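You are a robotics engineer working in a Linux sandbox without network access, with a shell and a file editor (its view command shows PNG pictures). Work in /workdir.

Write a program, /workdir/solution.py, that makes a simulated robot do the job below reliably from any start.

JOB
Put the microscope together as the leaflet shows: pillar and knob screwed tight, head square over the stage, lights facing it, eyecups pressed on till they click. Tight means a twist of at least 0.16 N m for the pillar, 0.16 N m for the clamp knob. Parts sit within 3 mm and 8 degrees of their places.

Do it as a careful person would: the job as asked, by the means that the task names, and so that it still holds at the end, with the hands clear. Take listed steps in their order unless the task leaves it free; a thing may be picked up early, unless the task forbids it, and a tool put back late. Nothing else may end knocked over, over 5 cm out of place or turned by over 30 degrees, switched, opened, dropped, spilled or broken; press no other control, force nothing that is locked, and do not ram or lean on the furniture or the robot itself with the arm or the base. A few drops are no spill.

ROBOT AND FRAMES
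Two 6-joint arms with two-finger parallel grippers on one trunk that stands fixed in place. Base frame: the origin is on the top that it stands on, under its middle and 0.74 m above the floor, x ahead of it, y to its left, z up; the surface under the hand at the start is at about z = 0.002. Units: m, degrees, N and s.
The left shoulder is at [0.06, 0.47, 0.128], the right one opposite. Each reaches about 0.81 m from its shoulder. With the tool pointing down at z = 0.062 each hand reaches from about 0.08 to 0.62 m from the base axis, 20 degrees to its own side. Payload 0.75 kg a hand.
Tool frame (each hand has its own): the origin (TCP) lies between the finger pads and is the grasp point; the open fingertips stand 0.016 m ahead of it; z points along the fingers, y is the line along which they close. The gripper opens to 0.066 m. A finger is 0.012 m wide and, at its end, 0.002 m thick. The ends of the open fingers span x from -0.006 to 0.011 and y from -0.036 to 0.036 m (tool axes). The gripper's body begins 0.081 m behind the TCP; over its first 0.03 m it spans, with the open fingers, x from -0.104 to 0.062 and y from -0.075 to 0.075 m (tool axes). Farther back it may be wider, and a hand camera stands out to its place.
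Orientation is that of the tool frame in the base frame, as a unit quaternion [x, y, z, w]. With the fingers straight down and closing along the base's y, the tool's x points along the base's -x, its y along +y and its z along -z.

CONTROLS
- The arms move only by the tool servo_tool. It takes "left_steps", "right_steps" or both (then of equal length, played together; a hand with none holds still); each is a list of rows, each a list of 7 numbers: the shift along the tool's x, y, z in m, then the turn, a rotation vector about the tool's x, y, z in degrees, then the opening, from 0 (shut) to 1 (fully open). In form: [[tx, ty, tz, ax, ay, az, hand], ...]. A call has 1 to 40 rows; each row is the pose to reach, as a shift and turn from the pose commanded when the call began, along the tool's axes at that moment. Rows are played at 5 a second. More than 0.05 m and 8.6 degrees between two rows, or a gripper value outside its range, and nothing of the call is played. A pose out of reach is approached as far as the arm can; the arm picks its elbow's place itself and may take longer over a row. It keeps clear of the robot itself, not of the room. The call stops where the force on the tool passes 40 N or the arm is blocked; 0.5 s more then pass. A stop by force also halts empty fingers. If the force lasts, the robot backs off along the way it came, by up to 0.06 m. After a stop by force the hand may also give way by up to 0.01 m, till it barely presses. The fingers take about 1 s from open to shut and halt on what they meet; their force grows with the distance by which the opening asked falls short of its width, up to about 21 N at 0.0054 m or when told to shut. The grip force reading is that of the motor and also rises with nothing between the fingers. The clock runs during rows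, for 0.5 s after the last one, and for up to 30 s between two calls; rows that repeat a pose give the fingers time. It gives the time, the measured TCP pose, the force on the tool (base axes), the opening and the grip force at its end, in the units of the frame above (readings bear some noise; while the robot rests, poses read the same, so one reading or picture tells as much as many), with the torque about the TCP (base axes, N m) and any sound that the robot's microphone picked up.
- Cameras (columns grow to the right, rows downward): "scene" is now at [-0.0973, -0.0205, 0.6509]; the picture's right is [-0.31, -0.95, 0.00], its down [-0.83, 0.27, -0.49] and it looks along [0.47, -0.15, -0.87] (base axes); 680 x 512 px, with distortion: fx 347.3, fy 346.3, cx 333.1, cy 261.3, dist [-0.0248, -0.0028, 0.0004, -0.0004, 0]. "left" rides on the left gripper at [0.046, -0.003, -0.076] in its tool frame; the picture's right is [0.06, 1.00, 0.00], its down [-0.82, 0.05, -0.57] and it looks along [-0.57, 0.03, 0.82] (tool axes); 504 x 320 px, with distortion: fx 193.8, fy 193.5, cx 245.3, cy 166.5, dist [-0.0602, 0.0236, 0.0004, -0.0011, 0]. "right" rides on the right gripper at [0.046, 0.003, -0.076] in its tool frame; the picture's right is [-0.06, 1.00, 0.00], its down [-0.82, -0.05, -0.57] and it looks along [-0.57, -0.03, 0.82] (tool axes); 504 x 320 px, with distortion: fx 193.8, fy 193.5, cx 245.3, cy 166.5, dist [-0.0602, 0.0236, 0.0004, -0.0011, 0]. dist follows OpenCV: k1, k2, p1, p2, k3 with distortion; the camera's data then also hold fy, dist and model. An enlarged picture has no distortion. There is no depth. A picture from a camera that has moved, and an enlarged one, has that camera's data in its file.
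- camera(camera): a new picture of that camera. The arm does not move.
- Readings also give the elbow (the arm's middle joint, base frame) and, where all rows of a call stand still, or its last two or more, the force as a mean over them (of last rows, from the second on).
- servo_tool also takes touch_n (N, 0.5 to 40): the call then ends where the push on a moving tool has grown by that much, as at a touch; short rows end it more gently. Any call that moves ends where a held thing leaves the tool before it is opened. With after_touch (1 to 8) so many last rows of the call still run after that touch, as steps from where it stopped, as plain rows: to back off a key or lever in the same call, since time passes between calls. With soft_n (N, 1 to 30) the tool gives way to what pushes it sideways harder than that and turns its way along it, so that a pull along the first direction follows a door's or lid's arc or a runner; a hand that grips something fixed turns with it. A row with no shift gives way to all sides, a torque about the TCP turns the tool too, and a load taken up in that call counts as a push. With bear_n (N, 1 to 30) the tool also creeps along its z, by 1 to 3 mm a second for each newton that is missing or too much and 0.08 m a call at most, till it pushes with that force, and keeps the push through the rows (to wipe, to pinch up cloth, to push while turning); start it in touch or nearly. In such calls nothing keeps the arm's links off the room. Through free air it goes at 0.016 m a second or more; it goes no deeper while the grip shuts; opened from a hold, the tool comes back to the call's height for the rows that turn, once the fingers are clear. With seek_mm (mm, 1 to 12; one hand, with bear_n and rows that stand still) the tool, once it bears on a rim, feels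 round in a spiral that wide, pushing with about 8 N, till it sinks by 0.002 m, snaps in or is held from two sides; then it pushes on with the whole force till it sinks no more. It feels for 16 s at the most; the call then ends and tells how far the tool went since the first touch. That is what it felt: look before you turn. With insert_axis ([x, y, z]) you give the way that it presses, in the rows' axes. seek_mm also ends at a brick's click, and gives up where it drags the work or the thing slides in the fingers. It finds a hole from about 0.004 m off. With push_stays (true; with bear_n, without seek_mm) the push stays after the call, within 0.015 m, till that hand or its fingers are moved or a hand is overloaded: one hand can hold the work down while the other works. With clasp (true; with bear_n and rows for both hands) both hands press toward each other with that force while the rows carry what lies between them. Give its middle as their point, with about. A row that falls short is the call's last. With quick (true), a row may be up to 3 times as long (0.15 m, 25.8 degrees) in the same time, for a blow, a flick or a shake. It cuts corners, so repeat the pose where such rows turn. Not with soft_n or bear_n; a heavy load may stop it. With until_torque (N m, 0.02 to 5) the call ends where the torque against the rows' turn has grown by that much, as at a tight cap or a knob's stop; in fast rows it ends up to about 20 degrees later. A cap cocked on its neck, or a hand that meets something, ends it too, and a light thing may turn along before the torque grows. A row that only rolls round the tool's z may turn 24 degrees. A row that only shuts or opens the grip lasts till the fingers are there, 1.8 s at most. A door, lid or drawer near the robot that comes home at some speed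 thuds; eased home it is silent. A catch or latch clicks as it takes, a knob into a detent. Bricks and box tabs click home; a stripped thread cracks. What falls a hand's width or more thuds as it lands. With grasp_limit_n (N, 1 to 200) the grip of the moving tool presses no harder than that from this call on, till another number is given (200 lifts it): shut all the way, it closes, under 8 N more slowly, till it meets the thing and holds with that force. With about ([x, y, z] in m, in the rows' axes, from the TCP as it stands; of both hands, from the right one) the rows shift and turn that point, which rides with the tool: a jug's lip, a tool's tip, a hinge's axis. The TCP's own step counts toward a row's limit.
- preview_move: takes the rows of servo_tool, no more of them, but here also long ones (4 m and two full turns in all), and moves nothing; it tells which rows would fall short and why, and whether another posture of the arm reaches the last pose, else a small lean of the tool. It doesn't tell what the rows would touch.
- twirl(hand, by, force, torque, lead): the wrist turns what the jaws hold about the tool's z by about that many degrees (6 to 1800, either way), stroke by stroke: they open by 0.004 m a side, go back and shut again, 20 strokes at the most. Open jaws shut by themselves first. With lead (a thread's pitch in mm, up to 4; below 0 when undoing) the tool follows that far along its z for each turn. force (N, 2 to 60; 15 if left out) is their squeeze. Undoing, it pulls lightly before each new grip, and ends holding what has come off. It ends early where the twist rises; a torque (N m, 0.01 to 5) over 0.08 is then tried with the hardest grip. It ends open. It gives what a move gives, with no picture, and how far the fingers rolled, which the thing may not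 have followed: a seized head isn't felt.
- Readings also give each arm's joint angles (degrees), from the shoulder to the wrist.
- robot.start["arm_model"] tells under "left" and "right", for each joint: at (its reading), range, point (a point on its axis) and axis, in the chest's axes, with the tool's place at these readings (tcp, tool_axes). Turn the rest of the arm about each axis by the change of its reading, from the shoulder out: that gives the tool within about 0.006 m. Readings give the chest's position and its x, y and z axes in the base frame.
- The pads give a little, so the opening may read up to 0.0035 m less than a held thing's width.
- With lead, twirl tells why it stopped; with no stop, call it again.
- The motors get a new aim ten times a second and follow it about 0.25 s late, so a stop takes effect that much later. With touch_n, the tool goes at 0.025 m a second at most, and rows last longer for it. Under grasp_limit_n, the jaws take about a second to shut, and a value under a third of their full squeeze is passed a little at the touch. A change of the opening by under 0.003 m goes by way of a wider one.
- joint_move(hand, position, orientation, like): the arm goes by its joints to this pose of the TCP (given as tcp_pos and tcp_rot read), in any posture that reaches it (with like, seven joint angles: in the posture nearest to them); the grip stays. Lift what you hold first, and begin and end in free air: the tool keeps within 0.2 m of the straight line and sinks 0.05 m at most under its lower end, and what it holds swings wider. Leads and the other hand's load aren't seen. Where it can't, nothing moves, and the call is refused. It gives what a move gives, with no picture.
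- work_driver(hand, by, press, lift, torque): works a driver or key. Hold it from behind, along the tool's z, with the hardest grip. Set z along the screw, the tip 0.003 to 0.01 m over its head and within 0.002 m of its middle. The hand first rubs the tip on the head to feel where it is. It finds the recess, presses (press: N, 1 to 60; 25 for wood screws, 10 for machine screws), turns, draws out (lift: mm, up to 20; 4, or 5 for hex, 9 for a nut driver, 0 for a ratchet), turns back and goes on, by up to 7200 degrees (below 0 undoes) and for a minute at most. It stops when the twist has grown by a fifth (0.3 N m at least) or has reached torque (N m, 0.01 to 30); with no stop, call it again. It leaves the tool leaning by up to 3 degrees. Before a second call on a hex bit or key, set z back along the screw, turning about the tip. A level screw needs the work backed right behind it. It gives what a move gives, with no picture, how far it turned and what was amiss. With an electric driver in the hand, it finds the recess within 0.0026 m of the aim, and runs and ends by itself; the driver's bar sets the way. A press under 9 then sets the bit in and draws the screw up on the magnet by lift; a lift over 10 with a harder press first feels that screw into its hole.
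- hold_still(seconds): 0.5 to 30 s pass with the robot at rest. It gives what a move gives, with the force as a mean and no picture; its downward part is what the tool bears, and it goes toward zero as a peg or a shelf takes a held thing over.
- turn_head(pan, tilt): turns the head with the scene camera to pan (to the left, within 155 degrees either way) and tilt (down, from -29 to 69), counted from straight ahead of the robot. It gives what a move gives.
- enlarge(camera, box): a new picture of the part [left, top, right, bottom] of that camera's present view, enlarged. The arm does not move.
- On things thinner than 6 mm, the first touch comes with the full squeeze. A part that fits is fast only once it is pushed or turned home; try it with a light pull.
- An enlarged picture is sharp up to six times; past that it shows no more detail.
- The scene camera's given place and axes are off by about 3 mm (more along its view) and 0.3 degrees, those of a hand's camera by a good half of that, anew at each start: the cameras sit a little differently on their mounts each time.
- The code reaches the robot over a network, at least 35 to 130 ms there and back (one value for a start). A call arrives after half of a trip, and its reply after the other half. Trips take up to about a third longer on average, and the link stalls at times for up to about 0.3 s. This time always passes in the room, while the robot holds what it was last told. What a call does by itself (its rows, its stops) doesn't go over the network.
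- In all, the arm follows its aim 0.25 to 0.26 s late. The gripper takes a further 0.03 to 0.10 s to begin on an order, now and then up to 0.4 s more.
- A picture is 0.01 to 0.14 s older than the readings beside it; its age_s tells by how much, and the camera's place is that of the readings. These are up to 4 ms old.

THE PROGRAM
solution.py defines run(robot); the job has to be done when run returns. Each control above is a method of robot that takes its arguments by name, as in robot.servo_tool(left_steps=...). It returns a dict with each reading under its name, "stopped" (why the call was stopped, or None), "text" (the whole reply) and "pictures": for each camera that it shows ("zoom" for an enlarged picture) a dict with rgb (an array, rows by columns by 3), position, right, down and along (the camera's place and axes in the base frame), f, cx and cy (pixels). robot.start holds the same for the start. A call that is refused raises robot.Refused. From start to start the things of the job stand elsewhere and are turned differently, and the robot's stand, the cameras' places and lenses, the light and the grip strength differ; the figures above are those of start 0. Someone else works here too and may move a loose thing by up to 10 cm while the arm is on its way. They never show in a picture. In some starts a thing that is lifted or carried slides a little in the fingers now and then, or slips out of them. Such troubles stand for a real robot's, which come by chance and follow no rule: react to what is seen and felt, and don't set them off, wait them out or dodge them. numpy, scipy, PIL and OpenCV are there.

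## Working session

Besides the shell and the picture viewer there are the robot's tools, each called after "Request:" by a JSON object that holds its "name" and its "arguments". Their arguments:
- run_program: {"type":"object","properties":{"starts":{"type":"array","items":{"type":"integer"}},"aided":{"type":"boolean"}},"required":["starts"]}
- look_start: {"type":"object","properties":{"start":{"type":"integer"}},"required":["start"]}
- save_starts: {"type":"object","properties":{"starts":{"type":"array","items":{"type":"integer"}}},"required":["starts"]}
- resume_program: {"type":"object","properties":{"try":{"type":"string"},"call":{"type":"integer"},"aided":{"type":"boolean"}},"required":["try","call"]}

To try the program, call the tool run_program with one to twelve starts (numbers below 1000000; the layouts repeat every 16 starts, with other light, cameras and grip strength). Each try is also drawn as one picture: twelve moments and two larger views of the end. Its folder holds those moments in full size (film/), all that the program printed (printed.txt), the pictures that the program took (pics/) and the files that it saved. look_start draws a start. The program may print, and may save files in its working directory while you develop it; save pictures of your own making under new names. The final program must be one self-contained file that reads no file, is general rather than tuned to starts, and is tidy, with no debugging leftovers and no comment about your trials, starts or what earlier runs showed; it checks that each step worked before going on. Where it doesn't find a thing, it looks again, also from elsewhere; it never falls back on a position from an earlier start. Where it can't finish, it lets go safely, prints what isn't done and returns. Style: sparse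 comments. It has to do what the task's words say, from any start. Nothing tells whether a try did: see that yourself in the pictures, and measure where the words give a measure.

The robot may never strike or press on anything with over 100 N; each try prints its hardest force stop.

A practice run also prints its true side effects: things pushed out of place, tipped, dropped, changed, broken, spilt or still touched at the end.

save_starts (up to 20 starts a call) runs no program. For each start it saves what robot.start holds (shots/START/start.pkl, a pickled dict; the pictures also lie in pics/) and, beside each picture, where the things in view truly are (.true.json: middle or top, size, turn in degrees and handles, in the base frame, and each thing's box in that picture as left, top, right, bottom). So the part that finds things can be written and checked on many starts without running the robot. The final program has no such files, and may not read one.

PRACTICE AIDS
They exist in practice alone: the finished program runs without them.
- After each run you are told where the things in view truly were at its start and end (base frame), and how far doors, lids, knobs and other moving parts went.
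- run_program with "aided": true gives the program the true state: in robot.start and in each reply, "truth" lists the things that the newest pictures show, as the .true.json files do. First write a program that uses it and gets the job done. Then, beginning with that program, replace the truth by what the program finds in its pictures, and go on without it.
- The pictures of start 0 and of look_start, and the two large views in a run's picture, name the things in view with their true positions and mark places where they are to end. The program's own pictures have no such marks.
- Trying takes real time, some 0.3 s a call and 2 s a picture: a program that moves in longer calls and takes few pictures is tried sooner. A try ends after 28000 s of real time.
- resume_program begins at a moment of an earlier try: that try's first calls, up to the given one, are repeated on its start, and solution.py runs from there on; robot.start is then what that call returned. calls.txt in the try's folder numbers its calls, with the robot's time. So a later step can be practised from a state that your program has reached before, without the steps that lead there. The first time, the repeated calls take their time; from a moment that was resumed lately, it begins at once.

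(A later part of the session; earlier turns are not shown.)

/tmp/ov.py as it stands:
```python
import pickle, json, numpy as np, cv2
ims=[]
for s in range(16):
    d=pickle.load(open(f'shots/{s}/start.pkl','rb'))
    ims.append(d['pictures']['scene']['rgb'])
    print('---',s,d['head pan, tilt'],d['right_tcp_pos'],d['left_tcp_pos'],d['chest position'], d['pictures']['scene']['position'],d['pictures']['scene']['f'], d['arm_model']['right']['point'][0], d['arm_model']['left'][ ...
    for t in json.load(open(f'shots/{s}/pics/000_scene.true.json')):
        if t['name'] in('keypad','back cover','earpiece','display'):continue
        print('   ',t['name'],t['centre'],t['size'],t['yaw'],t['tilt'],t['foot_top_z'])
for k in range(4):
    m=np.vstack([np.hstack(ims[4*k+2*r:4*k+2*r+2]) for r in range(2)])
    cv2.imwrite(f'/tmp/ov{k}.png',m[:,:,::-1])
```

```bash
cd /workdir; sed -i "s#true.json')):#true.json'))['things']:#" /tmp/ov.py; sed -i "s#print('   ',t\['name'\],t\['centre'\],t\['size'\],t\['yaw'\],t\['tilt'\],t\['foot_top_z'\])#print('  ',t['name'][:12],*t['centre'],'|',*t['size'],'|',t['yaw'],t['tilt'])#" /tmp/ov.py; python3 /tmp/ov.py
```

```text
--- 0 [-18.1, 60.5] [0.2789, -0.3125, 0.3343] [0.3947, 0.4702, 0.2018] [0.0002, 0.0, 0.1281] [-0.0973 -0.0205  0.6509] 347.3 [0.06, -0.47, -0.048] [0.06, 0.47, -0.048]
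   microscope b 0.345 -0.195 0.019 | 0.14 0.186 0.033 | -90.0 0
   gooseneck li 0.256 -0.064 0.011 | 0.033 0.016 0.07 | 39.0 92
   gooseneck li 0.307 -0.017 0.015 | 0.033 0.016 0.07 | 171.0 90
   stage plate 0.093 -0.092 0.004 | 0.06 0.06 0.008 | 170.0 0
   focus bracke 0.333 -0.456 0.025 | 0.062 0.143 0.045 | 123.0 0
   microscope h 0.15 -0.322 0.052 | 0.096 0.055 0.103 | 162.0 0
   eyepiece 0.456 -0.302 0.022 | 0.03 0.03 0.04 | 15.0 0
   eyepiece 0.56 -0.412 0.022 | 0.03 0.03 0.04 | 26.0 0
   pillar 0.299 -0.092 0.076 | 0.03 0.03 0.148 | -88.0 0
   clamp knob 0.371 0.036 0.014 | 0.034 0.034 0.023 | -83.0 0
   eyecup 0.447 0.041 0.012 | 0.038 0.036 0.019 | -33.0 0
   eyecup 0.238 0.095 0.012 | 0.038 0.036 0.019 | -125.0 0
--- 1 [-9.5, 58.4] [0.31, -0.2813, 0.3093] [0.2875, -0.0062, 0.2141] [-0.0001, 0.0001, 0.1279] [-0.0924 -0.0113  0.6535] 321.3 [0.06, -0.47, -0.048] [0.06, 0.47, -0.048]
   microscope b 0.297 -0.187 0.019 | 0.14 0.186 0.033 | 91.0 0
   gooseneck li 0.348 -0.005 0.009 | 0.033 0.016 0.07 | 14.0 72
   gooseneck li 0.308 0.096 0.008 | 0.033 0.016 0.07 | 72.0 74
   stage plate 0.097 -0.048 0.004 | 0.06 0.06 0.008 | 169.0 0
   focus bracke 0.447 -0.479 0.025 | 0.062 0.143 0.045 | -55.0 0
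   microscope h 0.214 -0.362 0.054 | 0.096 0.055 0.103 | -3.0 0
   eyepiece 0.453 -0.154 0.022 | 0.03 0.03 0.04 | -67.0 0
   eyepiece 0.41 -0.298 0.022 | 0.03 0.03 0.04 | -154.0 0
   pillar 0.086 -0.066 0.082 | 0.03 0.03 0.148 | -10.0 0
   clamp knob 0.385 0.044 0.014 | 0.034 0.034 0.023 | -95.0 0
   eyecup 0.456 -0.369 0.012 | 0.038 0.036 0.019 | 153.0 0
   eyecup 0.446 0.037 0.012 | 0.038 0.036 0.019 | 147.0 0
   peg rack 0.353 -0.055 0.013 | 0.056 0.17 0.022 | -91.0 0
   earphone jac 0.308 0.175 0.016 | 0.007 0.013 0.005 | -90.0 0
   phone camera 0.354 0.175 0.016 | 0.008 0.008 0.006 | -90.0 0
   sim card 0.26 0.187 0.013 | 0.015 0.025 0.001 | -90.0 0
--- 2 [-8.5, 68.8] [0.3472, -0.4304, 0.2799] [0.3959, 0.4712, 0.2721] [0.0002, -0.0001, 0.128] [-0.1047 -0.0083  0.6421] 291.8 [0.06, -0.47, -0.048] [0.06, 0.47, -0.048]
   microscope b 0.252 -0.19 0.019 | 0.14 0.186 0.033 | -88.0 0
   gooseneck li 0.39 0.076 0.009 | 0.033 0.016 0.07 | 50.0 72
   gooseneck li 0.49 0.093 0.009 | 0.033 0.016 0.07 | -2.0 90
   stage plate 0.253 0.077 0.006 | 0.06 0.06 0.008 | -7.0 0
   focus bracke 0.297 -0.47 0.025 | 0.062 0.143 0.045 | 73.0 0
   microscope h 0.331 -0.36 0.054 | 0.096 0.055 0.103 | 20.0 0
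   eyepiece 0.415 -0.03 0.022 | 0.03 0.03 0.04 | 61.0 0
   eyepiece 0.226 -0.361 0.022 | 0.03 0.03 0.04 | 126.0 0
   pillar 0.347 0.141 0.076 | 0.03 0.03 0.148 | 72.0 0
   clamp knob 0.079 -0.234 0.012 | 0.034 0.034 0.023 | 140.0 0
   eyecup 0.357 -0.074 0.012 | 0.038 0.036 0.019 | -84.0 0
   eyecup 0.078 -0.164 0.01 | 0.038 0.036 0.019 | 20.0 0
   leaflet 0.531 0.42 0.135 | 0.42 0.193 0.265 | -90.0 0
   leaflet 0.518 -0.287 0.135 | 0.42 0.193 0.265 | -89.0 0
--- 3 [-23.0, 54.1] [0.3931, -0.3545, 0.2163] [0.2872, -0.006, 0.2134] [0.0, 0.0, 0.128] [-0.0927 -0.0285  0.6588] 322.7 [0.06, -0.47, -0.048] [0.06, 0.47, -0.048]
   microscope b 0.345 -0.174 0.019 | 0.14 0.186 0.033 | -92.0 0
   gooseneck li 0.219 -0.364 0.008 | 0.033 0.016 0.07 | 165.0 74
   gooseneck li 0.429 -0.028 0.009 | 0.033 0.016 0.07 | 99.0 72
   stage plate 0.181 0.063 0.005 | 0.06 0.06 0.008 | -176.0 2
   focus bracke 0.429 -0.439 0.025 | 0.062 0.143 0.045 | -22.0 0
   microscope h 0.314 -0.31 0.054 | 0.096 0.055 0.103 | -1.0 0
   eyepiece 0.468 -0.317 0.022 | 0.03 0.03 0.04 | 40.0 0
   eyepiece 0.404 -0.308 0.022 | 0.03 0.03 0.04 | -171.0 0
   pillar 0.191 -0.194 0.074 | 0.03 0.03 0.148 | 172.0 0
   clamp knob 0.501 -0.057 0.014 | 0.034 0.034 0.023 | 179.0 0
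   eyecup 0.49 -0.199 0.012 | 0.038 0.036 0.019 | -54.0 0
   eyecup 0.433 0.04 0.012 | 0.038 0.036 0.019 | 5.0 0
   peg rack 0.335 -0.045 0.013 | 0.056 0.17 0.022 | -90.0 0
   earphone jac 0.308 0.175 0.016 | 0.007 0.013 0.005 | -90.0 0
   phone camera 0.354 0.175 0.016 | 0.008 0.008 0.006 | -90.0 0
   sim card 0.26 0.187 0.013 | 0.015 0.025 0.001 | -90.0 0
--- 4 [-28.7, 51.8] [0.313, -0.4087, 0.3464] [0.2878, -0.0092, 0.2145] [-0.0001, -0.0001, 0.128] [-0.0939 -0.0361  0.6617] 323.8 [0.06, -0.47, -0.048] [0.06, 0.47, -0.048]
   microscope b 0.216 -0.178 0.018 | 0.14 0.186 0.033 | -100.0 1
   gooseneck li 0.415 -0.124 0.01 | 0.033 0.016 0.07 | -17.0 90
   gooseneck li 0.198 -0.039 0.008 | 0.033 0.016 0.07 | -135.0 74
   stage plate 0.378 -0.188 0.006 | 0.06 0.06 0.008 | 159.0 0
   focus bracke 0.256 -0.45 0.025 | 0.062 0.143 0.045 | 131.0 0
   microscope h 0.462 -0.332 0.054 | 0.096 0.055 0.103 | -131.0 0
   eyepiece 0.183 -0.298 0.02 | 0.03 0.03 0.04 | 175.0 0
   eyepiece 0.487 -0.458 0.022 | 0.03 0.03 0.04 | 96.0 0
   pillar 0.493 -0.139 0.076 | 0.03 0.03 0.148 | -168.0 0
   clamp knob 0.327 0.038 0.014 | 0.034 0.034 0.023 | -30.0 0
   eyecup 0.432 0.112 0.012 | 0.038 0.036 0.019 | -119.0 0
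   eyecup 0.374 -0.11 0.012 | 0.038 0.036 0.019 | 0.0 0
   peg rack 0.335 -0.045 0.013 | 0.056 0.17 0.022 | -90.0 0
   earphone jac 0.308 0.175 0.016 | 0.007 0.013 0.005 | -90.0 0
   phone camera 0.354 0.175 0.016 | 0.008 0.008 0.006 | -90.0 0
   sim card 0.26 0.187 0.013 | 0.015 0.025 0.001 | -90.0 0
--- 5 [-28.1, 55.8] [0.2882, -0.3773, 0.2436] [0.395, 0.4714, 0.2362] [-0.0001, -0.0001, 0.128] [-0.0971 -0.0336  0.6566] 346.0 [0.06, -0.47, -0.048] [0.06, 0.47, -0.048]
   microscope b 0.176 -0.2 0.018 | 0.14 0.186 0.033 | 79.0 1
   gooseneck li 0.329 -0.092 0.014 | 0.033 0.016 0.07 | 122.0 63
   gooseneck li 0.232 -0.07 0.02 | 0.033 0.016 0.07 | 76.0 90
   stage plate 0.395 0.047 0.006 | 0.06 0.06 0.008 | 66.0 0
   focus bracke 0.397 -0.434 0.025 | 0.062 0.143 0.045 | 91.0 0
   microscope h 0.37 -0.55 0.052 | 0.096 0.055 0.103 | -1.0 0
   eyepiece 0.253 -0.34 0.022 | 0.03 0.03 0.04 | -149.0 0
   eyepiece 0.352 -0.207 0.022 | 0.03 0.03 0.04 | -37.0 0
   pillar 0.307 -0.365 0.076 | 0.03 0.03 0.148 | -13.0 0
   clamp knob 0.298 0.1 0.014 | 0.034 0.034 0.023 | 68.0 0
   eyecup 0.216 0.095 0.011 | 0.038 0.036 0.019 | -43.0 4
   eyecup 0.461 -0.338 0.012 | 0.038 0.036 0.019 | -107.0 0
   leaflet 0.631 0.42 0.135 | 0.42 0.193 0.265 | -90.0 0
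--- 6 [-5.7, 52.3] [0.3279, -0.2604, 0.2833] [0.347, 0.0579, 0.2141] [-0.0002, -0.0, 0.1279] [-0.0856 -0.0073  0.6611] 298.6 [0.06, -0.47, -0.048] [0.06, 0.47, -0.048]
   microscope b 0.203 -0.191 0.018 | 0.14 0.186 0.033 | -101.0 1
   gooseneck li 0.393 -0.047 0.02 | 0.033 0.016 0.07 | 158.0 90
   gooseneck li 0.265 0.021 0.009 | 0.033 0.016 0.07 | 109.0 72
   stage plate 0.155 -0.035 0.004 | 0.06 0.06 0.008 | 26.0 0
   focus bracke 0.245 -0.376 0.025 | 0.062 0.143 0.045 | -109.0 0
   microscope h 0.404 -0.3 0.054 | 0.096 0.055 0.103 | 1.0 0
   eyepiece 0.487 -0.079 0.022 | 0.03 0.03 0.04 | -30.0 0
   eyepiece 0.462 -0.422 0.022 | 0.03 0.03 0.04 | 24.0 0
   pillar 0.463 0.189 0.017 | 0.03 0.03 0.148 | -177.0 90
   clamp knob 0.278 0.095 0.014 | 0.034 0.034 0.023 | -51.0 0
   eyecup 0.391 0.075 0.012 | 0.038 0.036 0.019 | -163.0 0
   eyecup 0.392 -0.121 0.012 | 0.038 0.036 0.019 | 6.0 0
   peg rack 0.336 -0.041 0.013 | 0.056 0.17 0.022 | -88.0 0
   phone camera 0.354 0.175 0.016 | 0.008 0.008 0.006 | -90.0 0
   earphone jac 0.308 0.175 0.016 | 0.007 0.013 0.005 | -90.0 0
   sim card 0.26 0.187 0.013 | 0.015 0.025 0.001 | -90.0 0
--- 7 [-12.7, 53.1] [0.3136, -0.1609, 0.2155] [0.3391, 0.0952, 0.2135] [-0.0, -0.0, 0.128] [-0.0878 -0.0164  0.66  ] 344.7 [0.06, -0.47, -0.048] [0.06, 0.47, -0.048]
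   microscope b 0.345 -0.195 0.019 | 0.14 0.186 0.033 | -90.0 0
   gooseneck li 0.311 0.098 0.013 | 0.033 0.016 0.07 | 177.0 90
   gooseneck li 0.245 0.191 0.01 | 0.033 0.016 0.07 | 38.0 90
   stage plate 0.281 0.099 0.006 | 0.06 0.06 0.008 | -105.0 0
   focus bracke 0.386 -0.459 0.025 | 0.062 0.143 0.045 | 96.0 0
   microscope h 0.301 -0.349 0.054 | 0.096 0.055 0.103 | -141.0 0
   eyepiece 0.405 0.034 0.022 | 0.03 0.03 0.04 | 10.0 0
   eyepiece 0.491 -0.231 0.022 | 0.03 0.03 0.04 | -103.0 0
   pillar 0.428 -0.085 0.076 | 0.03 0.03 0.148 | -117.0 0
   clamp knob 0.135 0.076 0.012 | 0.034 0.034 0.023 | 171.0 0
   eyecup 0.466 -0.002 0.012 | 0.038 0.036 0.019 | -15.0 0
   eyecup 0.395 0.109 0.011 | 0.038 0.036 0.019 | 41.0 7
   phone camera 0.361 0.204 0.016 | 0.008 0.008 0.006 | -93.0 0
   earphone jac 0.315 0.206 0.016 | 0.007 0.013 0.005 | -93.0 0
   peg rack 0.335 -0.045 0.013 | 0.056 0.17 0.022 | -90.0 0
   sim card 0.268 0.221 0.013 | 0.015 0.025 0.001 | -93.0 0
--- 8 [-6.0, 58.9] [0.2784, -0.219, 0.3215] [0.3944, 0.4703, 0.202] [-0.0, -0.0001, 0.1279] [-0.0925 -0.0072  0.6529] 294.3 [0.06, -0.47, -0.048] [0.06, 0.47, -0.048]
   microscope b 0.295 -0.168 0.019 | 0.14 0.186 0.033 | 91.0 0
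   gooseneck li 0.483 -0.142 0.009 | 0.033 0.016 0.07 | -88.0 72
   gooseneck li 0.169 0.108 0.007 | 0.033 0.016 0.07 | 165.0 72
   stage plate 0.322 0.062 0.006 | 0.06 0.06 0.008 | -180.0 0
   focus bracke 0.24 -0.337 0.025 | 0.062 0.143 0.045 | -79.0 0
   microscope h 0.433 -0.312 0.054 | 0.096 0.055 0.103 | -5.0 0
   eyepiece 0.424 -0.382 0.022 | 0.03 0.03 0.04 | 112.0 0
   eyepiece 0.396 -0.479 0.022 | 0.03 0.03 0.04 | 2.0 0
   pillar 0.235 0.123 0.017 | 0.03 0.03 0.148 | -31.0 90
   clamp knob 0.446 0.014 0.014 | 0.034 0.034 0.023 | 63.0 0
   eyecup 0.443 0.123 0.012 | 0.038 0.036 0.019 | 8.0 0
   eyecup 0.438 -0.194 0.012 | 0.038 0.036 0.019 | -143.0 0
--- 9 [-19.1, 55.9] [0.3458, -0.3814, 0.323] [0.3944, 0.4689, 0.2018] [0.0001, 0.0001, 0.1281] [-0.0928 -0.0233  0.6564] 295.3 [0.06, -0.47, -0.048] [0.06, 0.47, -0.048]
   microscope b 0.31 -0.181 0.019 | 0.14 0.186 0.033 | -100.0 0
   gooseneck li 0.216 0.007 0.009 | 0.033 0.016 0.07 | -58.0 85
   gooseneck li 0.5 -0.018 0.01 | 0.033 0.016 0.07 | -14.0 90
   stage plate 0.131 0.005 0.004 | 0.06 0.06 0.008 | -110.0 0
   focus bracke 0.381 -0.435 0.025 | 0.062 0.143 0.045 | 75.0 0
   microscope h 0.172 -0.342 0.052 | 0.096 0.055 0.103 | -20.0 0
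   eyepiece 0.22 -0.431 0.022 | 0.03 0.03 0.04 | -146.0 0
   eyepiece 0.275 -0.34 0.022 | 0.03 0.03 0.04 | 31.0 0
   pillar 0.458 0.046 0.076 | 0.03 0.03 0.148 | 157.0 0
   clamp knob 0.339 0.044 0.014 | 0.034 0.034 0.023 | 161.0 0
   eyecup 0.337 -0.307 0.012 | 0.038 0.036 0.019 | -101.0 0
   eyecup 0.476 -0.304 0.012 | 0.038 0.036 0.019 | -156.0 0
--- 10 [-29.6, 56.0] [0.3513, -0.3751, 0.2864] [0.2879, -0.0035, 0.2136] [-0.0, -0.0001, 0.1279] [-0.0981 -0.0351  0.6564] 367.2 [0.06, -0.47, -0.048] [0.06, 0.47, -0.048]
   microscope b 0.345 -0.195 0.019 | 0.14 0.186 0.033 | -90.0 0
   gooseneck li 0.259 -0.106 0.017 | 0.033 0.016 0.07 | -106.0 90
   gooseneck li 0.482 0.005 0.009 | 0.033 0.016 0.07 | -120.0 72
   stage plate 0.132 0.021 0.004 | 0.06 0.06 0.008 | 66.0 0
   focus bracke 0.341 -0.486 0.025 | 0.062 0.143 0.045 | 88.0 0
   microscope h 0.315 -0.37 0.054 | 0.096 0.055 0.103 | 178.0 0
   eyepiece 0.432 -0.314 0.022 | 0.03 0.03 0.04 | -7.0 0
   eyepiece 0.443 -0.415 0.022 | 0.03 0.03 0.04 | 133.0 0
   pillar 0.184 -0.143 0.074 | 0.03 0.03 0.148 | -46.0 0
   clamp knob 0.197 0.107 0.012 | 0.034 0.034 0.023 | 163.0 0
   eyecup 0.425 0.051 0.012 | 0.038 0.036 0.019 | -129.0 0
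   eyecup 0.256 0.024 0.012 | 0.038 0.036 0.019 | -74.0 0
   peg rack 0.35 -0.056 0.013 | 0.056 0.17 0.022 | -96.0 0
   earphone jac 0.308 0.175 0.016 | 0.007 0.013 0.005 | -90.0 0
   phone camera 0.354 0.175 0.016 | 0.008 0.008 0.006 | -90.0 0
   sim card 0.26 0.187 0.013 | 0.015 0.025 0.001 | -90.0 0
--- 11 [-21.2, 53.7] [0.3503, -0.2266, 0.2162] [0.3511, 0.0299, 0.2131] [0.0, 0.0003, 0.1279] [-0.0915 -0.0265  0.6593] 295.9 [0.06, -0.47, -0.048] [0.06, 0.47, -0.048]
   microscope b 0.35 -0.192 0.019 | 0.14 0.186 0.033 | -91.0 0
   gooseneck li 0.465 0.11 0.009 | 0.033 0.016 0.07 | 117.0 72
   gooseneck li 0.159 0.021 0.008 | 0.033 0.016 0.07 | 113.0 90
   stage plate 0.14 0.045 0.004 | 0.06 0.06 0.008 | -26.0 0
   focus bracke 0.339 -0.513 0.025 | 0.062 0.143 0.045 | -160.0 2
   microscope h 0.199 -0.35 0.053 | 0.096 0.055 0.103 | 164.0 4
   eyepiece 0.491 -0.13 0.022 | 0.03 0.03 0.04 | 118.0 0
   eyepiece 0.292 -0.324 0.022 | 0.03 0.03 0.04 | -132.0 0
   pillar 0.28 0.06 0.076 | 0.03 0.03 0.148 | -161.0 0
   clamp knob 0.349 0.044 0.014 | 0.034 0.034 0.023 | -135.0 0
   eyecup 0.365 -0.331 0.012 | 0.038 0.036 0.019 | 27.0 0
   eyecup 0.475 -0.026 0.012 | 0.038 0.036 0.019 | 84.0 0
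   peg rack 0.335 -0.045 0.013 | 0.056 0.17 0.022 | -90.0 0
   phone camera 0.354 0.175 0.016 | 0.008 0.008 0.006 | -90.0 0
   earphone jac 0.308 0.175 0.016 | 0.007 0.013 0.005 | -90.0 0
   sim card 0.26 0.187 0.013 | 0.015 0.025 0.001 | -90.0 0
--- 12 [-21.0, 61.8] [0.3941, -0.4713, 0.2018] [0.3953, 0.469, 0.2026] [0.0001, -0.0001, 0.128] [-0.0997 -0.0232  0.6495] 326.1 [0.06, -0.47, -0.048] [0.06, 0.47, -0.048]
   microscope b 0.307 -0.237 0.019 | 0.14 0.186 0.033 | -86.0 0
   gooseneck li 0.154 0.028 0.01 | 0.033 0.016 0.07 | 48.0 98
   gooseneck li 0.128 -0.177 0.012 | 0.033 0.016 0.07 | 105.0 90
   stage plate 0.108 -0.18 0.004 | 0.06 0.06 0.008 | 108.0 0
   focus bracke 0.284 -0.518 0.025 | 0.062 0.143 0.045 | -98.0 0
   microscope h 0.187 -0.367 0.054 | 0.096 0.055 0.103 | 41.0 0
   eyepiece 0.426 -0.396 0.022 | 0.03 0.03 0.04 | 134.0 0
   eyepiece 0.34 -0.41 0.022 | 0.03 0.03 0.04 | -58.0 0
   pillar 0.426 -0.108 0.076 | 0.03 0.03 0.148 | -140.0 0
   clamp knob 0.158 -0.082 0.013 | 0.034 0.034 0.023 | -100.0 11
   eyecup 0.235 0.014 0.012 | 0.038 0.036 0.019 | 20.0 0
   eyecup 0.387 -0.001 0.012 | 0.038 0.036 0.019 | -23.0 0
   leaflet 0.581 0.37 0.135 | 0.42 0.193 0.265 | -90.0 0
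   front shell 0.402 0.62 0.006 | 0.054 0.128 0.008 | -4.0 0
--- 13 [-10.6, 56.8] [0.3316, -0.3808, 0.2836] [0.3959, 0.4686, 0.2764] [0.0, -0.0001, 0.128] [-0.091  -0.0128  0.6553] 322.4 [0.06, -0.47, -0.048] [0.06, 0.47, -0.048]
   microscope b 0.368 -0.198 0.019 | 0.14 0.186 0.033 | -91.0 0
   gooseneck li 0.427 -0.101 0.009 | 0.033 0.016 0.07 | -26.0 72
   gooseneck li 0.212 -0.044 0.008 | 0.033 0.016 0.07 | -30.0 70
   stage plate 0.199 -0.206 0.005 | 0.06 0.06 0.008 | -165.0 3
   focus bracke 0.438 -0.461 0.025 | 0.062 0.143 0.045 | -165.0 0
   microscope h 0.323 -0.35 0.054 | 0.096 0.055 0.103 | -6.0 0
   eyepiece 0.489 -0.327 0.022 | 0.03 0.03 0.04 | 91.0 0
   eyepiece 0.384 0.065 0.022 | 0.03 0.03 0.04 | 152.0 0
   pillar 0.255 0.089 0.017 | 0.03 0.03 0.148 | 168.0 90
   clamp knob 0.5 0.05 0.014 | 0.034 0.034 0.023 | -164.0 0
   eyecup 0.459 -0.033 0.012 | 0.038 0.036 0.019 | 12.0 0
   eyecup 0.284 0.049 0.012 | 0.038 0.036 0.019 | 155.0 0
   leaflet 0.631 0.42 0.135 | 0.42 0.193 0.265 | -90.0 0
--- 14 [-14.5, 51.9] [0.4349, -0.3534, 0.2158] [0.2878, 0.0013, 0.2135] [0.0, 0.0, 0.128] [-0.0871 -0.0188  0.6617] 363.8 [0.06, -0.47, -0.048] [0.06, 0.47, -0.048]
   microscope b 0.348 -0.236 0.019 | 0.14 0.186 0.033 | -93.0 0
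   gooseneck li 0.508 0.041 0.009 | 0.033 0.016 0.07 | -105.0 72
   gooseneck li 0.388 0.212 0.009 | 0.033 0.016 0.07 | 56.0 72
   stage plate 0.152 -0.037 0.004 | 0.06 0.06 0.008 | 111.0 0
   focus bracke 0.241 -0.443 0.025 | 0.062 0.143 0.045 | -126.0 0
   microscope h 0.485 -0.487 0.054 | 0.096 0.055 0.103 | 172.0 0
   eyepiece 0.309 -0.081 0.022 | 0.03 0.03 0.04 | 24.0 0
   eyepiece 0.442 -0.36 0.022 | 0.03 0.03 0.04 | -91.0 0
   pillar 0.468 -0.099 0.017 | 0.03 0.03 0.148 | 33.0 90
   clamp knob 0.174 0.088 0.012 | 0.034 0.034 0.023 | -50.0 0
   eyecup 0.419 -0.094 0.012 | 0.038 0.036 0.019 | -83.0 0
   eyecup 0.45 0.122 0.012 | 0.038 0.036 0.019 | -104.0 0
   peg rack 0.338 -0.001 0.013 | 0.056 0.17 0.022 | -96.0 0
   leaflet 0.624 -0.221 0.135 | 0.42 0.193 0.265 | -91.0 0
   earphone jac 0.282 0.188 0.016 | 0.007 0.013 0.005 | -66.0 0
   sim card 0.233 0.179 0.013 | 0.015 0.025 0.001 | -66.0 0
--- 15 [-12.9, 63.4] [0.2945, -0.3438, 0.2971] [0.3963, 0.4701, 0.2903] [0.0001, -0.0001, 0.128] [-0.0989 -0.0141  0.6477] 307.9 [0.06, -0.47, -0.048] [0.06, 0.47, -0.048]
   microscope b 0.264 -0.188 0.019 | 0.14 0.186 0.033 | -177.0 0
   gooseneck li 0.366 -0.325 0.009 | 0.033 0.016 0.07 | 22.0 72
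   gooseneck li 0.103 -0.055 0.008 | 0.033 0.016 0.07 | -125.0 90
   stage plate 0.091 -0.081 0.004 | 0.06 0.06 0.008 | 65.0 0
   focus bracke 0.317 -0.489 0.025 | 0.062 0.143 0.045 | -85.0 0
   microscope h 0.214 -0.36 0.054 | 0.096 0.055 0.103 | -10.0 0
   eyepiece 0.374 -0.216 0.022 | 0.03 0.03 0.04 | 171.0 0
   eyepiece 0.464 -0.434 0.022 | 0.03 0.03 0.04 | -126.0 0
   pillar 0.252 0.102 0.076 | 0.03 0.03 0.148 | 94.0 0
   clamp knob 0.288 0.038 0.014 | 0.034 0.034 0.023 | -126.0 0
   eyecup 0.404 -0.36 0.012 | 0.038 0.036 0.019 | -132.0 0
   eyecup 0.394 -0.154 0.012 | 0.038 0.036 0.019 | -5.0 0
   leaflet 0.631 0.42 0.135 | 0.42 0.193 0.265 | -90.0 0
```

View /tmp/ov0.png

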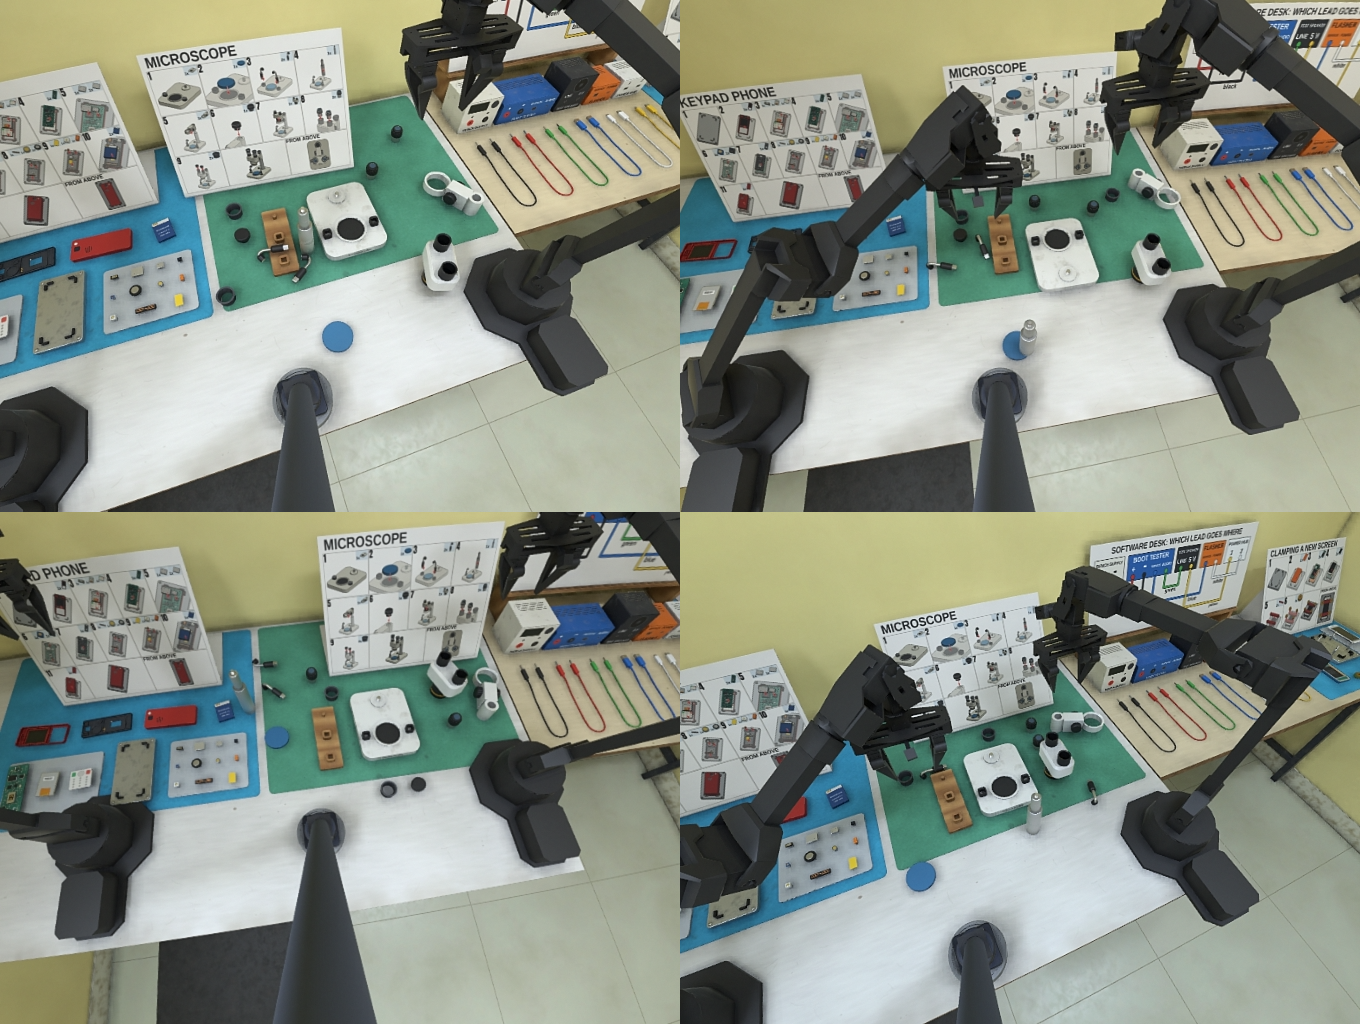

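View /tmp/ov1.png

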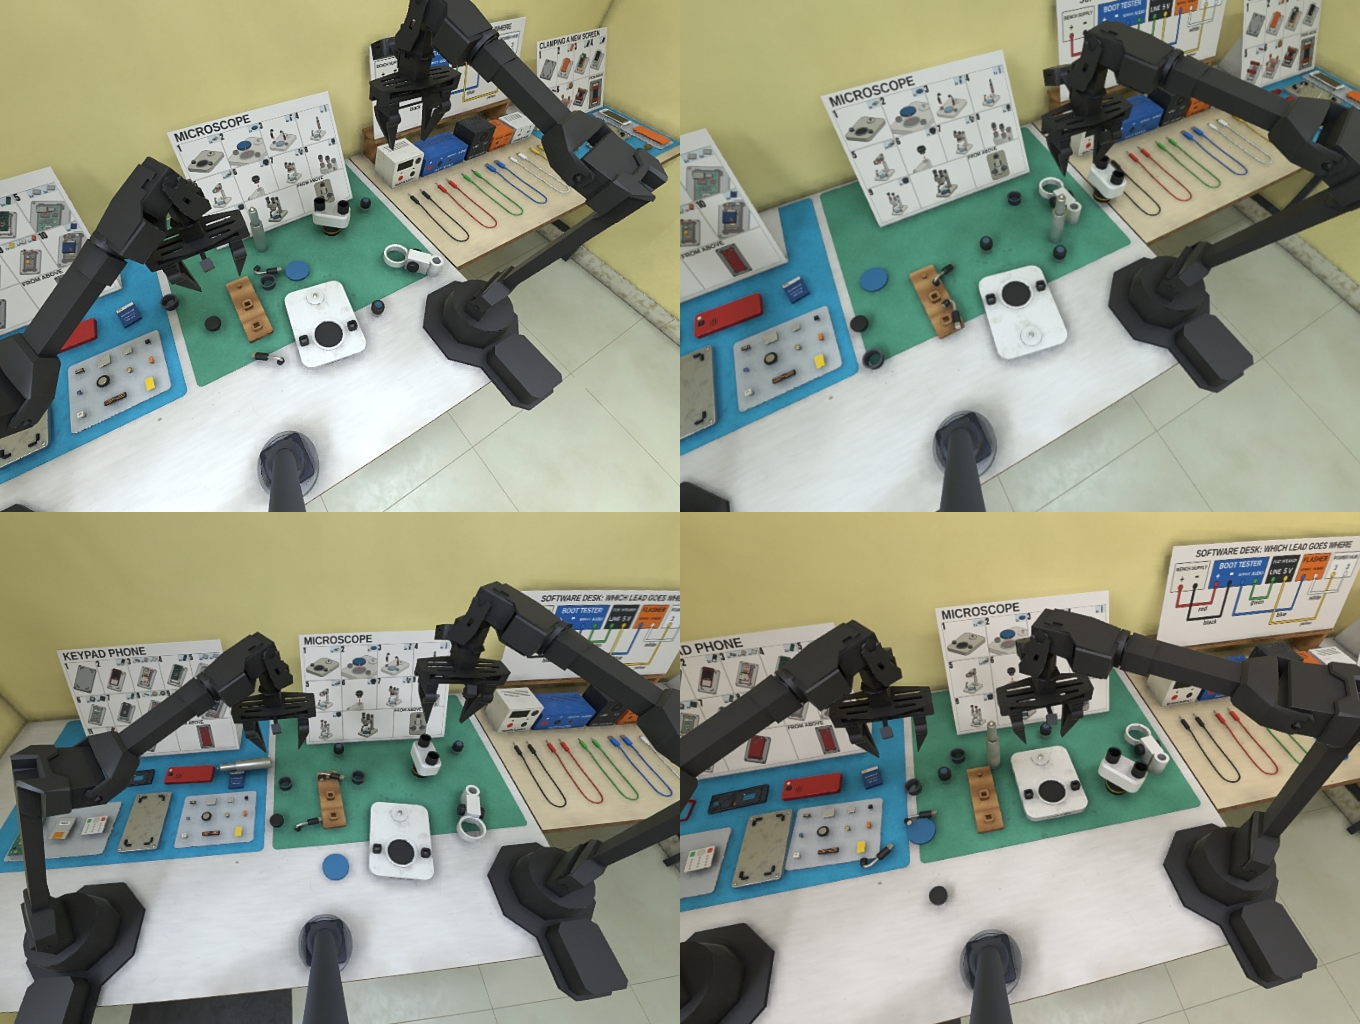

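View /tmp/ov2.png

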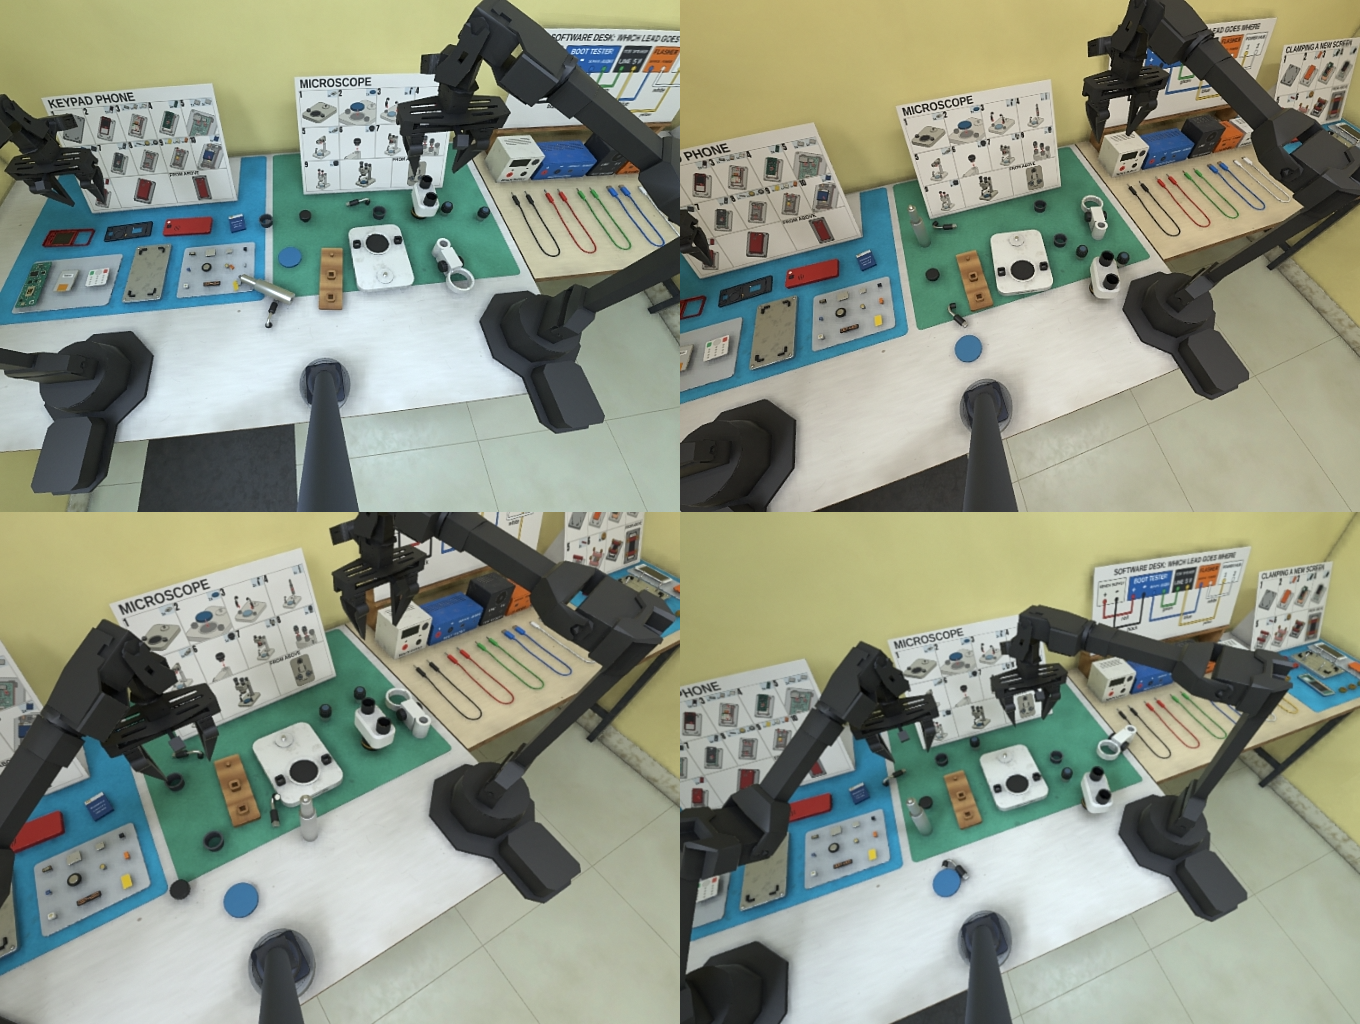

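View /tmp/ov3.png

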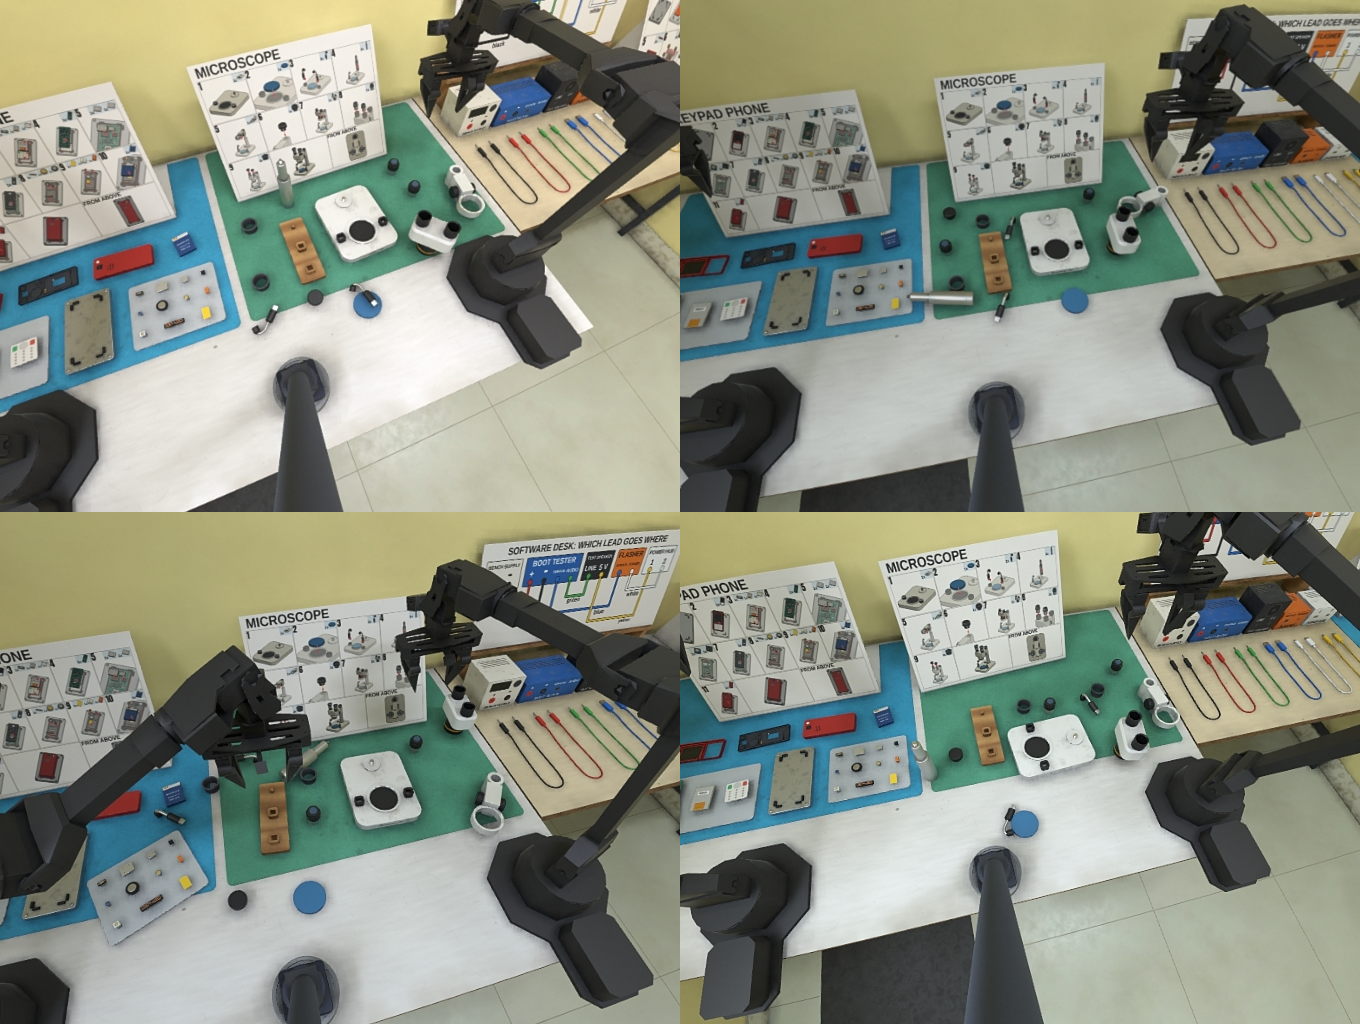

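```bash
cd /workdir; python3 -c "import torch" ; python3 -c "import numba"; python3 -c "import mujoco"; pip list 2>/dev/null | head -40; which gcc cc; cat runs/002_start0/pics/002_zoom.json; echo
cat > solution.py <<'EOF'
import time, os, numpy as np
from scipy.spatial.transform import Rotation as Rot
def down(yaw):
    return (Rot.from_euler('z', yaw, degrees=True) * Rot.from_quat([0, 1, 0, 0])).as_quat().tolist()
def run(robot):
    print(os.getcwd(), os.cpu_count(), [a for a in dir(robot) if not a.startswith('_')])
    def call(name, **k):
        t = time.time()
        r = getattr(robot, name)(**k)
        print('##', name, k, round(time.time() - t, 2), list(r.get('pictures', {})), [x for x in r if not x.startswith(('left', 'right', 'chest'))])
        print('\n'.join(l for l in r['text'].split('\n') if not l.startswith(('left_', 'chest', 'head'))))
        return r
    call('joint_move', hand='right', position=[0.32, -0.2, 0.2], orientation=down(20))
    call('hold_still', seconds=1)
    r = call('servo_tool', right_steps=[[0, 0, 0.02, 0, 0, 0, 1]])
    r = call('preview_move', right_steps=[[0, 0, 0.02, 0, 0, 0, 1], [-0.5, 0, 0, 0, 0, 0, 1]])
    r = call('camera', camera='right')
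    print({k: v for k, v in r['pictures']['right'].items() if k != 'rgb'})
    r = call('enlarge', camera='right', box=[150, 50, 350, 177])
    print({k: v for k, v in r['pictures']['zoom'].items() if k != 'rgb'}, r['pictures']['zoom']['rgb'].shape)
    r = call('enlarge', camera='right', box=[200, 50, 260, 177])
    print({k: v for k, v in r['pictures']['zoom'].items() if k != 'rgb'}, r['pictures']['zoom']['rgb'].shape)
    r = call('enlarge', camera='scene', box=[300, 200, 330, 230])
    print({k: v for k, v in r['pictures']['zoom'].items() if k != 'rgb'}, r['pictures']['zoom']['rgb'].shape)
    r = call('turn_head', pan=-25, tilt=55)
    r = call('servo_tool', right_steps=[[0, 0, 0.0, 0, 0, 0, 0]])
    r = call('camera', camera='right')
    for k in range(12):
        r = robot.servo_tool(right_steps=[[0.001, 0, 0, 0, 0, 0, 0]])
        print(r['right_tcp_pos'], r['right_tcp_rot'], r['right_joint angles'], r['right_force'])
    for k in range(12):
        r = robot.servo_tool(right_steps=[[0, 0.001, 0, 0, 0, 0, 0]])
        print(r['right_tcp_pos'], r['right_tcp_rot'], r['right_joint angles'], r['right_force'])
    for k in range(12):
        r = robot.servo_tool(right_steps=[[0, 0, -0.001, 0, 0, 0, 0]])
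        print(r['right_tcp_pos'], r['right_tcp_rot'], r['right_joint angles'], r['right_force'])
EOF
```

```text
{"position": [-0.0973, -0.0205, 0.6509], "right": [-0.3112, -0.9503, 0.0], "down": [-0.8275, 0.271, -0.4917], "along": [0.4673, -0.153, -0.8708], "f": 1979.7, "cx": 1153.8, "cy": 1262.3, "age_s": 0.133}Traceback (most recent call last):
  File "<string>", line 1, in <module>
    import torch
ModuleNotFoundError: No module named 'torch'
Traceback (most recent call last):
  File "<string>", line 1, in <module>
    import numba
ModuleNotFoundError: No module named 'numba'
which: no gcc in (/usr/local/sbin:/usr/local/bin:/usr/sbin:/usr/bin:/sbin:/bin)
which: no cc in (/usr/local/sbin:/usr/local/bin:/usr/sbin:/usr/bin:/sbin:/bin)
```

Request:
{"name": "run_program", "arguments": {"starts": [0], "aided": true}}

```text
start 0: the program ran to its end; ended at 36 s after 47 calls; force stops 0; side effects: none; picture: runs/003_start0/film.png
truly, at the start (base frame, m): microscope base middle [0.345, -0.195, 0.019], turned -90.0 degrees; gooseneck light middle [0.256, -0.064, 0.011], turned 39.0 degrees; gooseneck light middle [0.307, -0.017, 0.015], turned 171.0 degrees; stage plate middle [0.093, -0.092, 0.004], turned 170.0 degrees; focus bracket middle [0.333, -0.456, 0.025], turned 123.0 degrees; microscope head middle [0.15, -0.322, 0.052], turned 162.0 degrees; eyepiece middle [0.456, -0.302, 0.022], turned 15.0 degrees; eyepiece middle [0.56, -0.412, 0.022], turned 26.0 degrees; pillar middle [0.299, -0.092, 0.076], turned -88.0 degrees; clamp knob middle [0.371, 0.036, 0.014], turned -83.0 degrees; eyecup middle [0.447, 0.041, 0.012], turned -33.0 degrees; eyecup middle [0.238, 0.095, 0.012], turned -125.0 degrees; keypad middle [0.308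, 0.54, 0.015], turned -87.0 degrees; back cover middle [0.452, 0.34, 0.008], turned -2.0 degrees; earpiece middle [0.354, 0.311, 0.015], turned -90.0 degrees; display middle [0.308, 0.62, 0.015], turned -94.0 degrees
truly, at the end (base frame, m): microscope base middle [0.345, -0.195, 0.019], turned -90.0 degrees; gooseneck light middle [0.256, -0.064, 0.011], turned 39.0 degrees; gooseneck light middle [0.307, -0.017, 0.015], turned 171.0 degrees; stage plate middle [0.093, -0.092, 0.004], turned 170.0 degrees; focus bracket middle [0.333, -0.456, 0.025], turned 123.0 degrees; microscope head middle [0.15, -0.322, 0.052], turned 162.0 degrees; eyepiece middle [0.456, -0.302, 0.022], turned 15.0 degrees; eyepiece middle [0.56, -0.412, 0.022], turned 26.0 degrees; pillar middle [0.299, -0.092, 0.076], turned -88.0 degrees; clamp knob middle [0.371, 0.036, 0.014], turned -83.0 degrees; eyecup middle [0.447, 0.041, 0.012], turned -33.0 degrees; eyecup middle [0.238, 0.095, 0.012], turned -125.0 degrees; keypad middle [0.308, 0.54, 0.015], turned -87.0 degrees; peg rack middle [0.339, -0.04, 0.013], turned -93.0 degrees; back cover middle [0.452, 0.34, 0.008], turned -2.0 degrees; earpiece middle [0.354, 0.311, 0.015], turned -90.0 degrees
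009] [47.0, 2.8, 0.0, 97.4, 0.0, 81.1, 27.2] [1.4, 1.6, -0.3]
[0.3079, -0.2025, 0.1717] [-0.172, 0.985, -0.007, -0.009] [47.2, 2.8, 0.0, 97.4, 0.0, 81.1, 27.3] [2.5, 2.2, 0.8]
[0.3069, -0.2015, 0.1718] [-0.172, 0.985, -0.007, -0.009] [47.4, 2.8, 0.0, 97.4, 0.0, 81.1, 27.5] [0.7, -1.3, 0.0]
[0.3068, -0.2014, 0.1719] [-0.172, 0.985, -0.007, -0.009] [47.4, 2.8, 0.0, 97.4, 0.0, 81.1, 27.5] [0.1, 0.0, -0.2]
[0.306, -0.2005, 0.1718] [-0.172, 0.985, -0.007, -0.009] [47.6, 2.8, 0.0, 97.4, 0.0, 81.1, 27.7] [0.4, 0.2, -0.5]
[0.3054, -0.1999, 0.1719] [-0.173, 0.985, -0.007, -0.009] [47.7, 2.8, 0.0, 97.4, 0.0, 81.1, 27.8] [-0.9, -2.0, -0.8]
[0.305, -0.1994, 0.172] [-0.172, 0.985, -0.007, -0.009] [47.8, 2.8, 0.0, 97.4, 0.0, 81.1, 27.9] [-0.9, -2.2, -1.1]
[0.3044, -0.1987, 0.172] [-0.173, 0.985, -0.007, -0.009] [48.0, 2.8, 0.0, 97.4, 0.0, 81.1, 28.1] [-3.0, -4.9, -2.5]
[0.3036, -0.1983, 0.1724] [-0.173, 0.985, -0.007, -0.009] [48.1, 2.8, 0.0, 97.3, 0.0, 81.2, 28.2] [-1.9, -4.2, -2.4]
[0.3037, -0.1968, 0.1731] [-0.173, 0.985, -0.007, -0.008] [48.3, 2.9, 0.0, 97.1, 0.0, 81.2, 28.4] [-3.1, -3.3, -2.6]
[0.3037, -0.1967, 0.1733] [-0.173, 0.985, -0.007, -0.008] [48.3, 2.9, 0.0, 97.0, 0.0, 81.2, 28.4] [-3.0, -4.3, -1.7]
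[0.3036, -0.1969, 0.1737] [-0.173, 0.985, -0.007, -0.009] [48.3, 2.9, 0.0, 96.9, 0.0, 81.5, 28.4] [-2.8, -3.9, -2.4]
[0.3039, -0.1966, 0.1751] [-0.173, 0.985, -0.007, -0.009] [48.3, 2.9, 0.0, 96.6, 0.0, 81.7, 28.4] [-2.6, -4.2, -2.3]
[0.3034, -0.1967, 0.1754] [-0.172, 0.985, -0.008, -0.009] [48.3, 3.0, 0.0, 96.6, 0.0, 81.9, 28.4] [-2.4, -3.5, -2.7]
[0.3033, -0.1967, 0.1755] [-0.173, 0.985, -0.008, -0.009] [48.3, 3.0, 0.0, 96.5, 0.0, 82.0, 28.4] [-1.5, -2.9, -2.6]
[0.3033, -0.1967, 0.1768] [-0.173, 0.985, -0.008, -0.009] [48.4, 3.0, 0.0, 96.3, 0.0, 82.2, 28.4] [-3.3, -3.1, -1.7]
[0.303, -0.1969, 0.1774] [-0.173, 0.985, -0.009, -0.01] [48.4, 3.0, 0.0, 96.1, 0.0, 82.5, 28.5] [-3.1, -2.6, -3.2]
[0.3033, -0.1963, 0.1788] [-0.173, 0.985, -0.008, -0.01] [48.4, 3.0, 0.0, 95.9, 0.0, 82.6, 28.5] [-2.4, -3.7, -2.1]
[0.3031, -0.1965, 0.179] [-0.173, 0.985, -0.009, -0.011] [48.4, 3.0, 0.0, 95.9, 0.0, 82.8, 28.5] [-1.5, -1.8, -2.3]
[0.3029, -0.1966, 0.1792] [-0.173, 0.985, -0.009, -0.011] [48.4, 3.0, 0.0, 95.8, 0.0, 83.0, 28.5] [-1.2, -3.1, -1.5]
[0.3034, -0.196, 0.1811] [-0.173, 0.985, -0.009, -0.01] [48.4, 3.0, 0.0, 95.5, 0.0, 83.1, 28.5] [-1.8, -1.6, -2.7]
[0.3032, -0.1962, 0.1819] [-0.173, 0.985, -0.009, -0.011] [48.4, 3.0, 0.0, 95.3, 0.0, 83.4, 28.5] [-0.7, -2.3, -1.7]
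```

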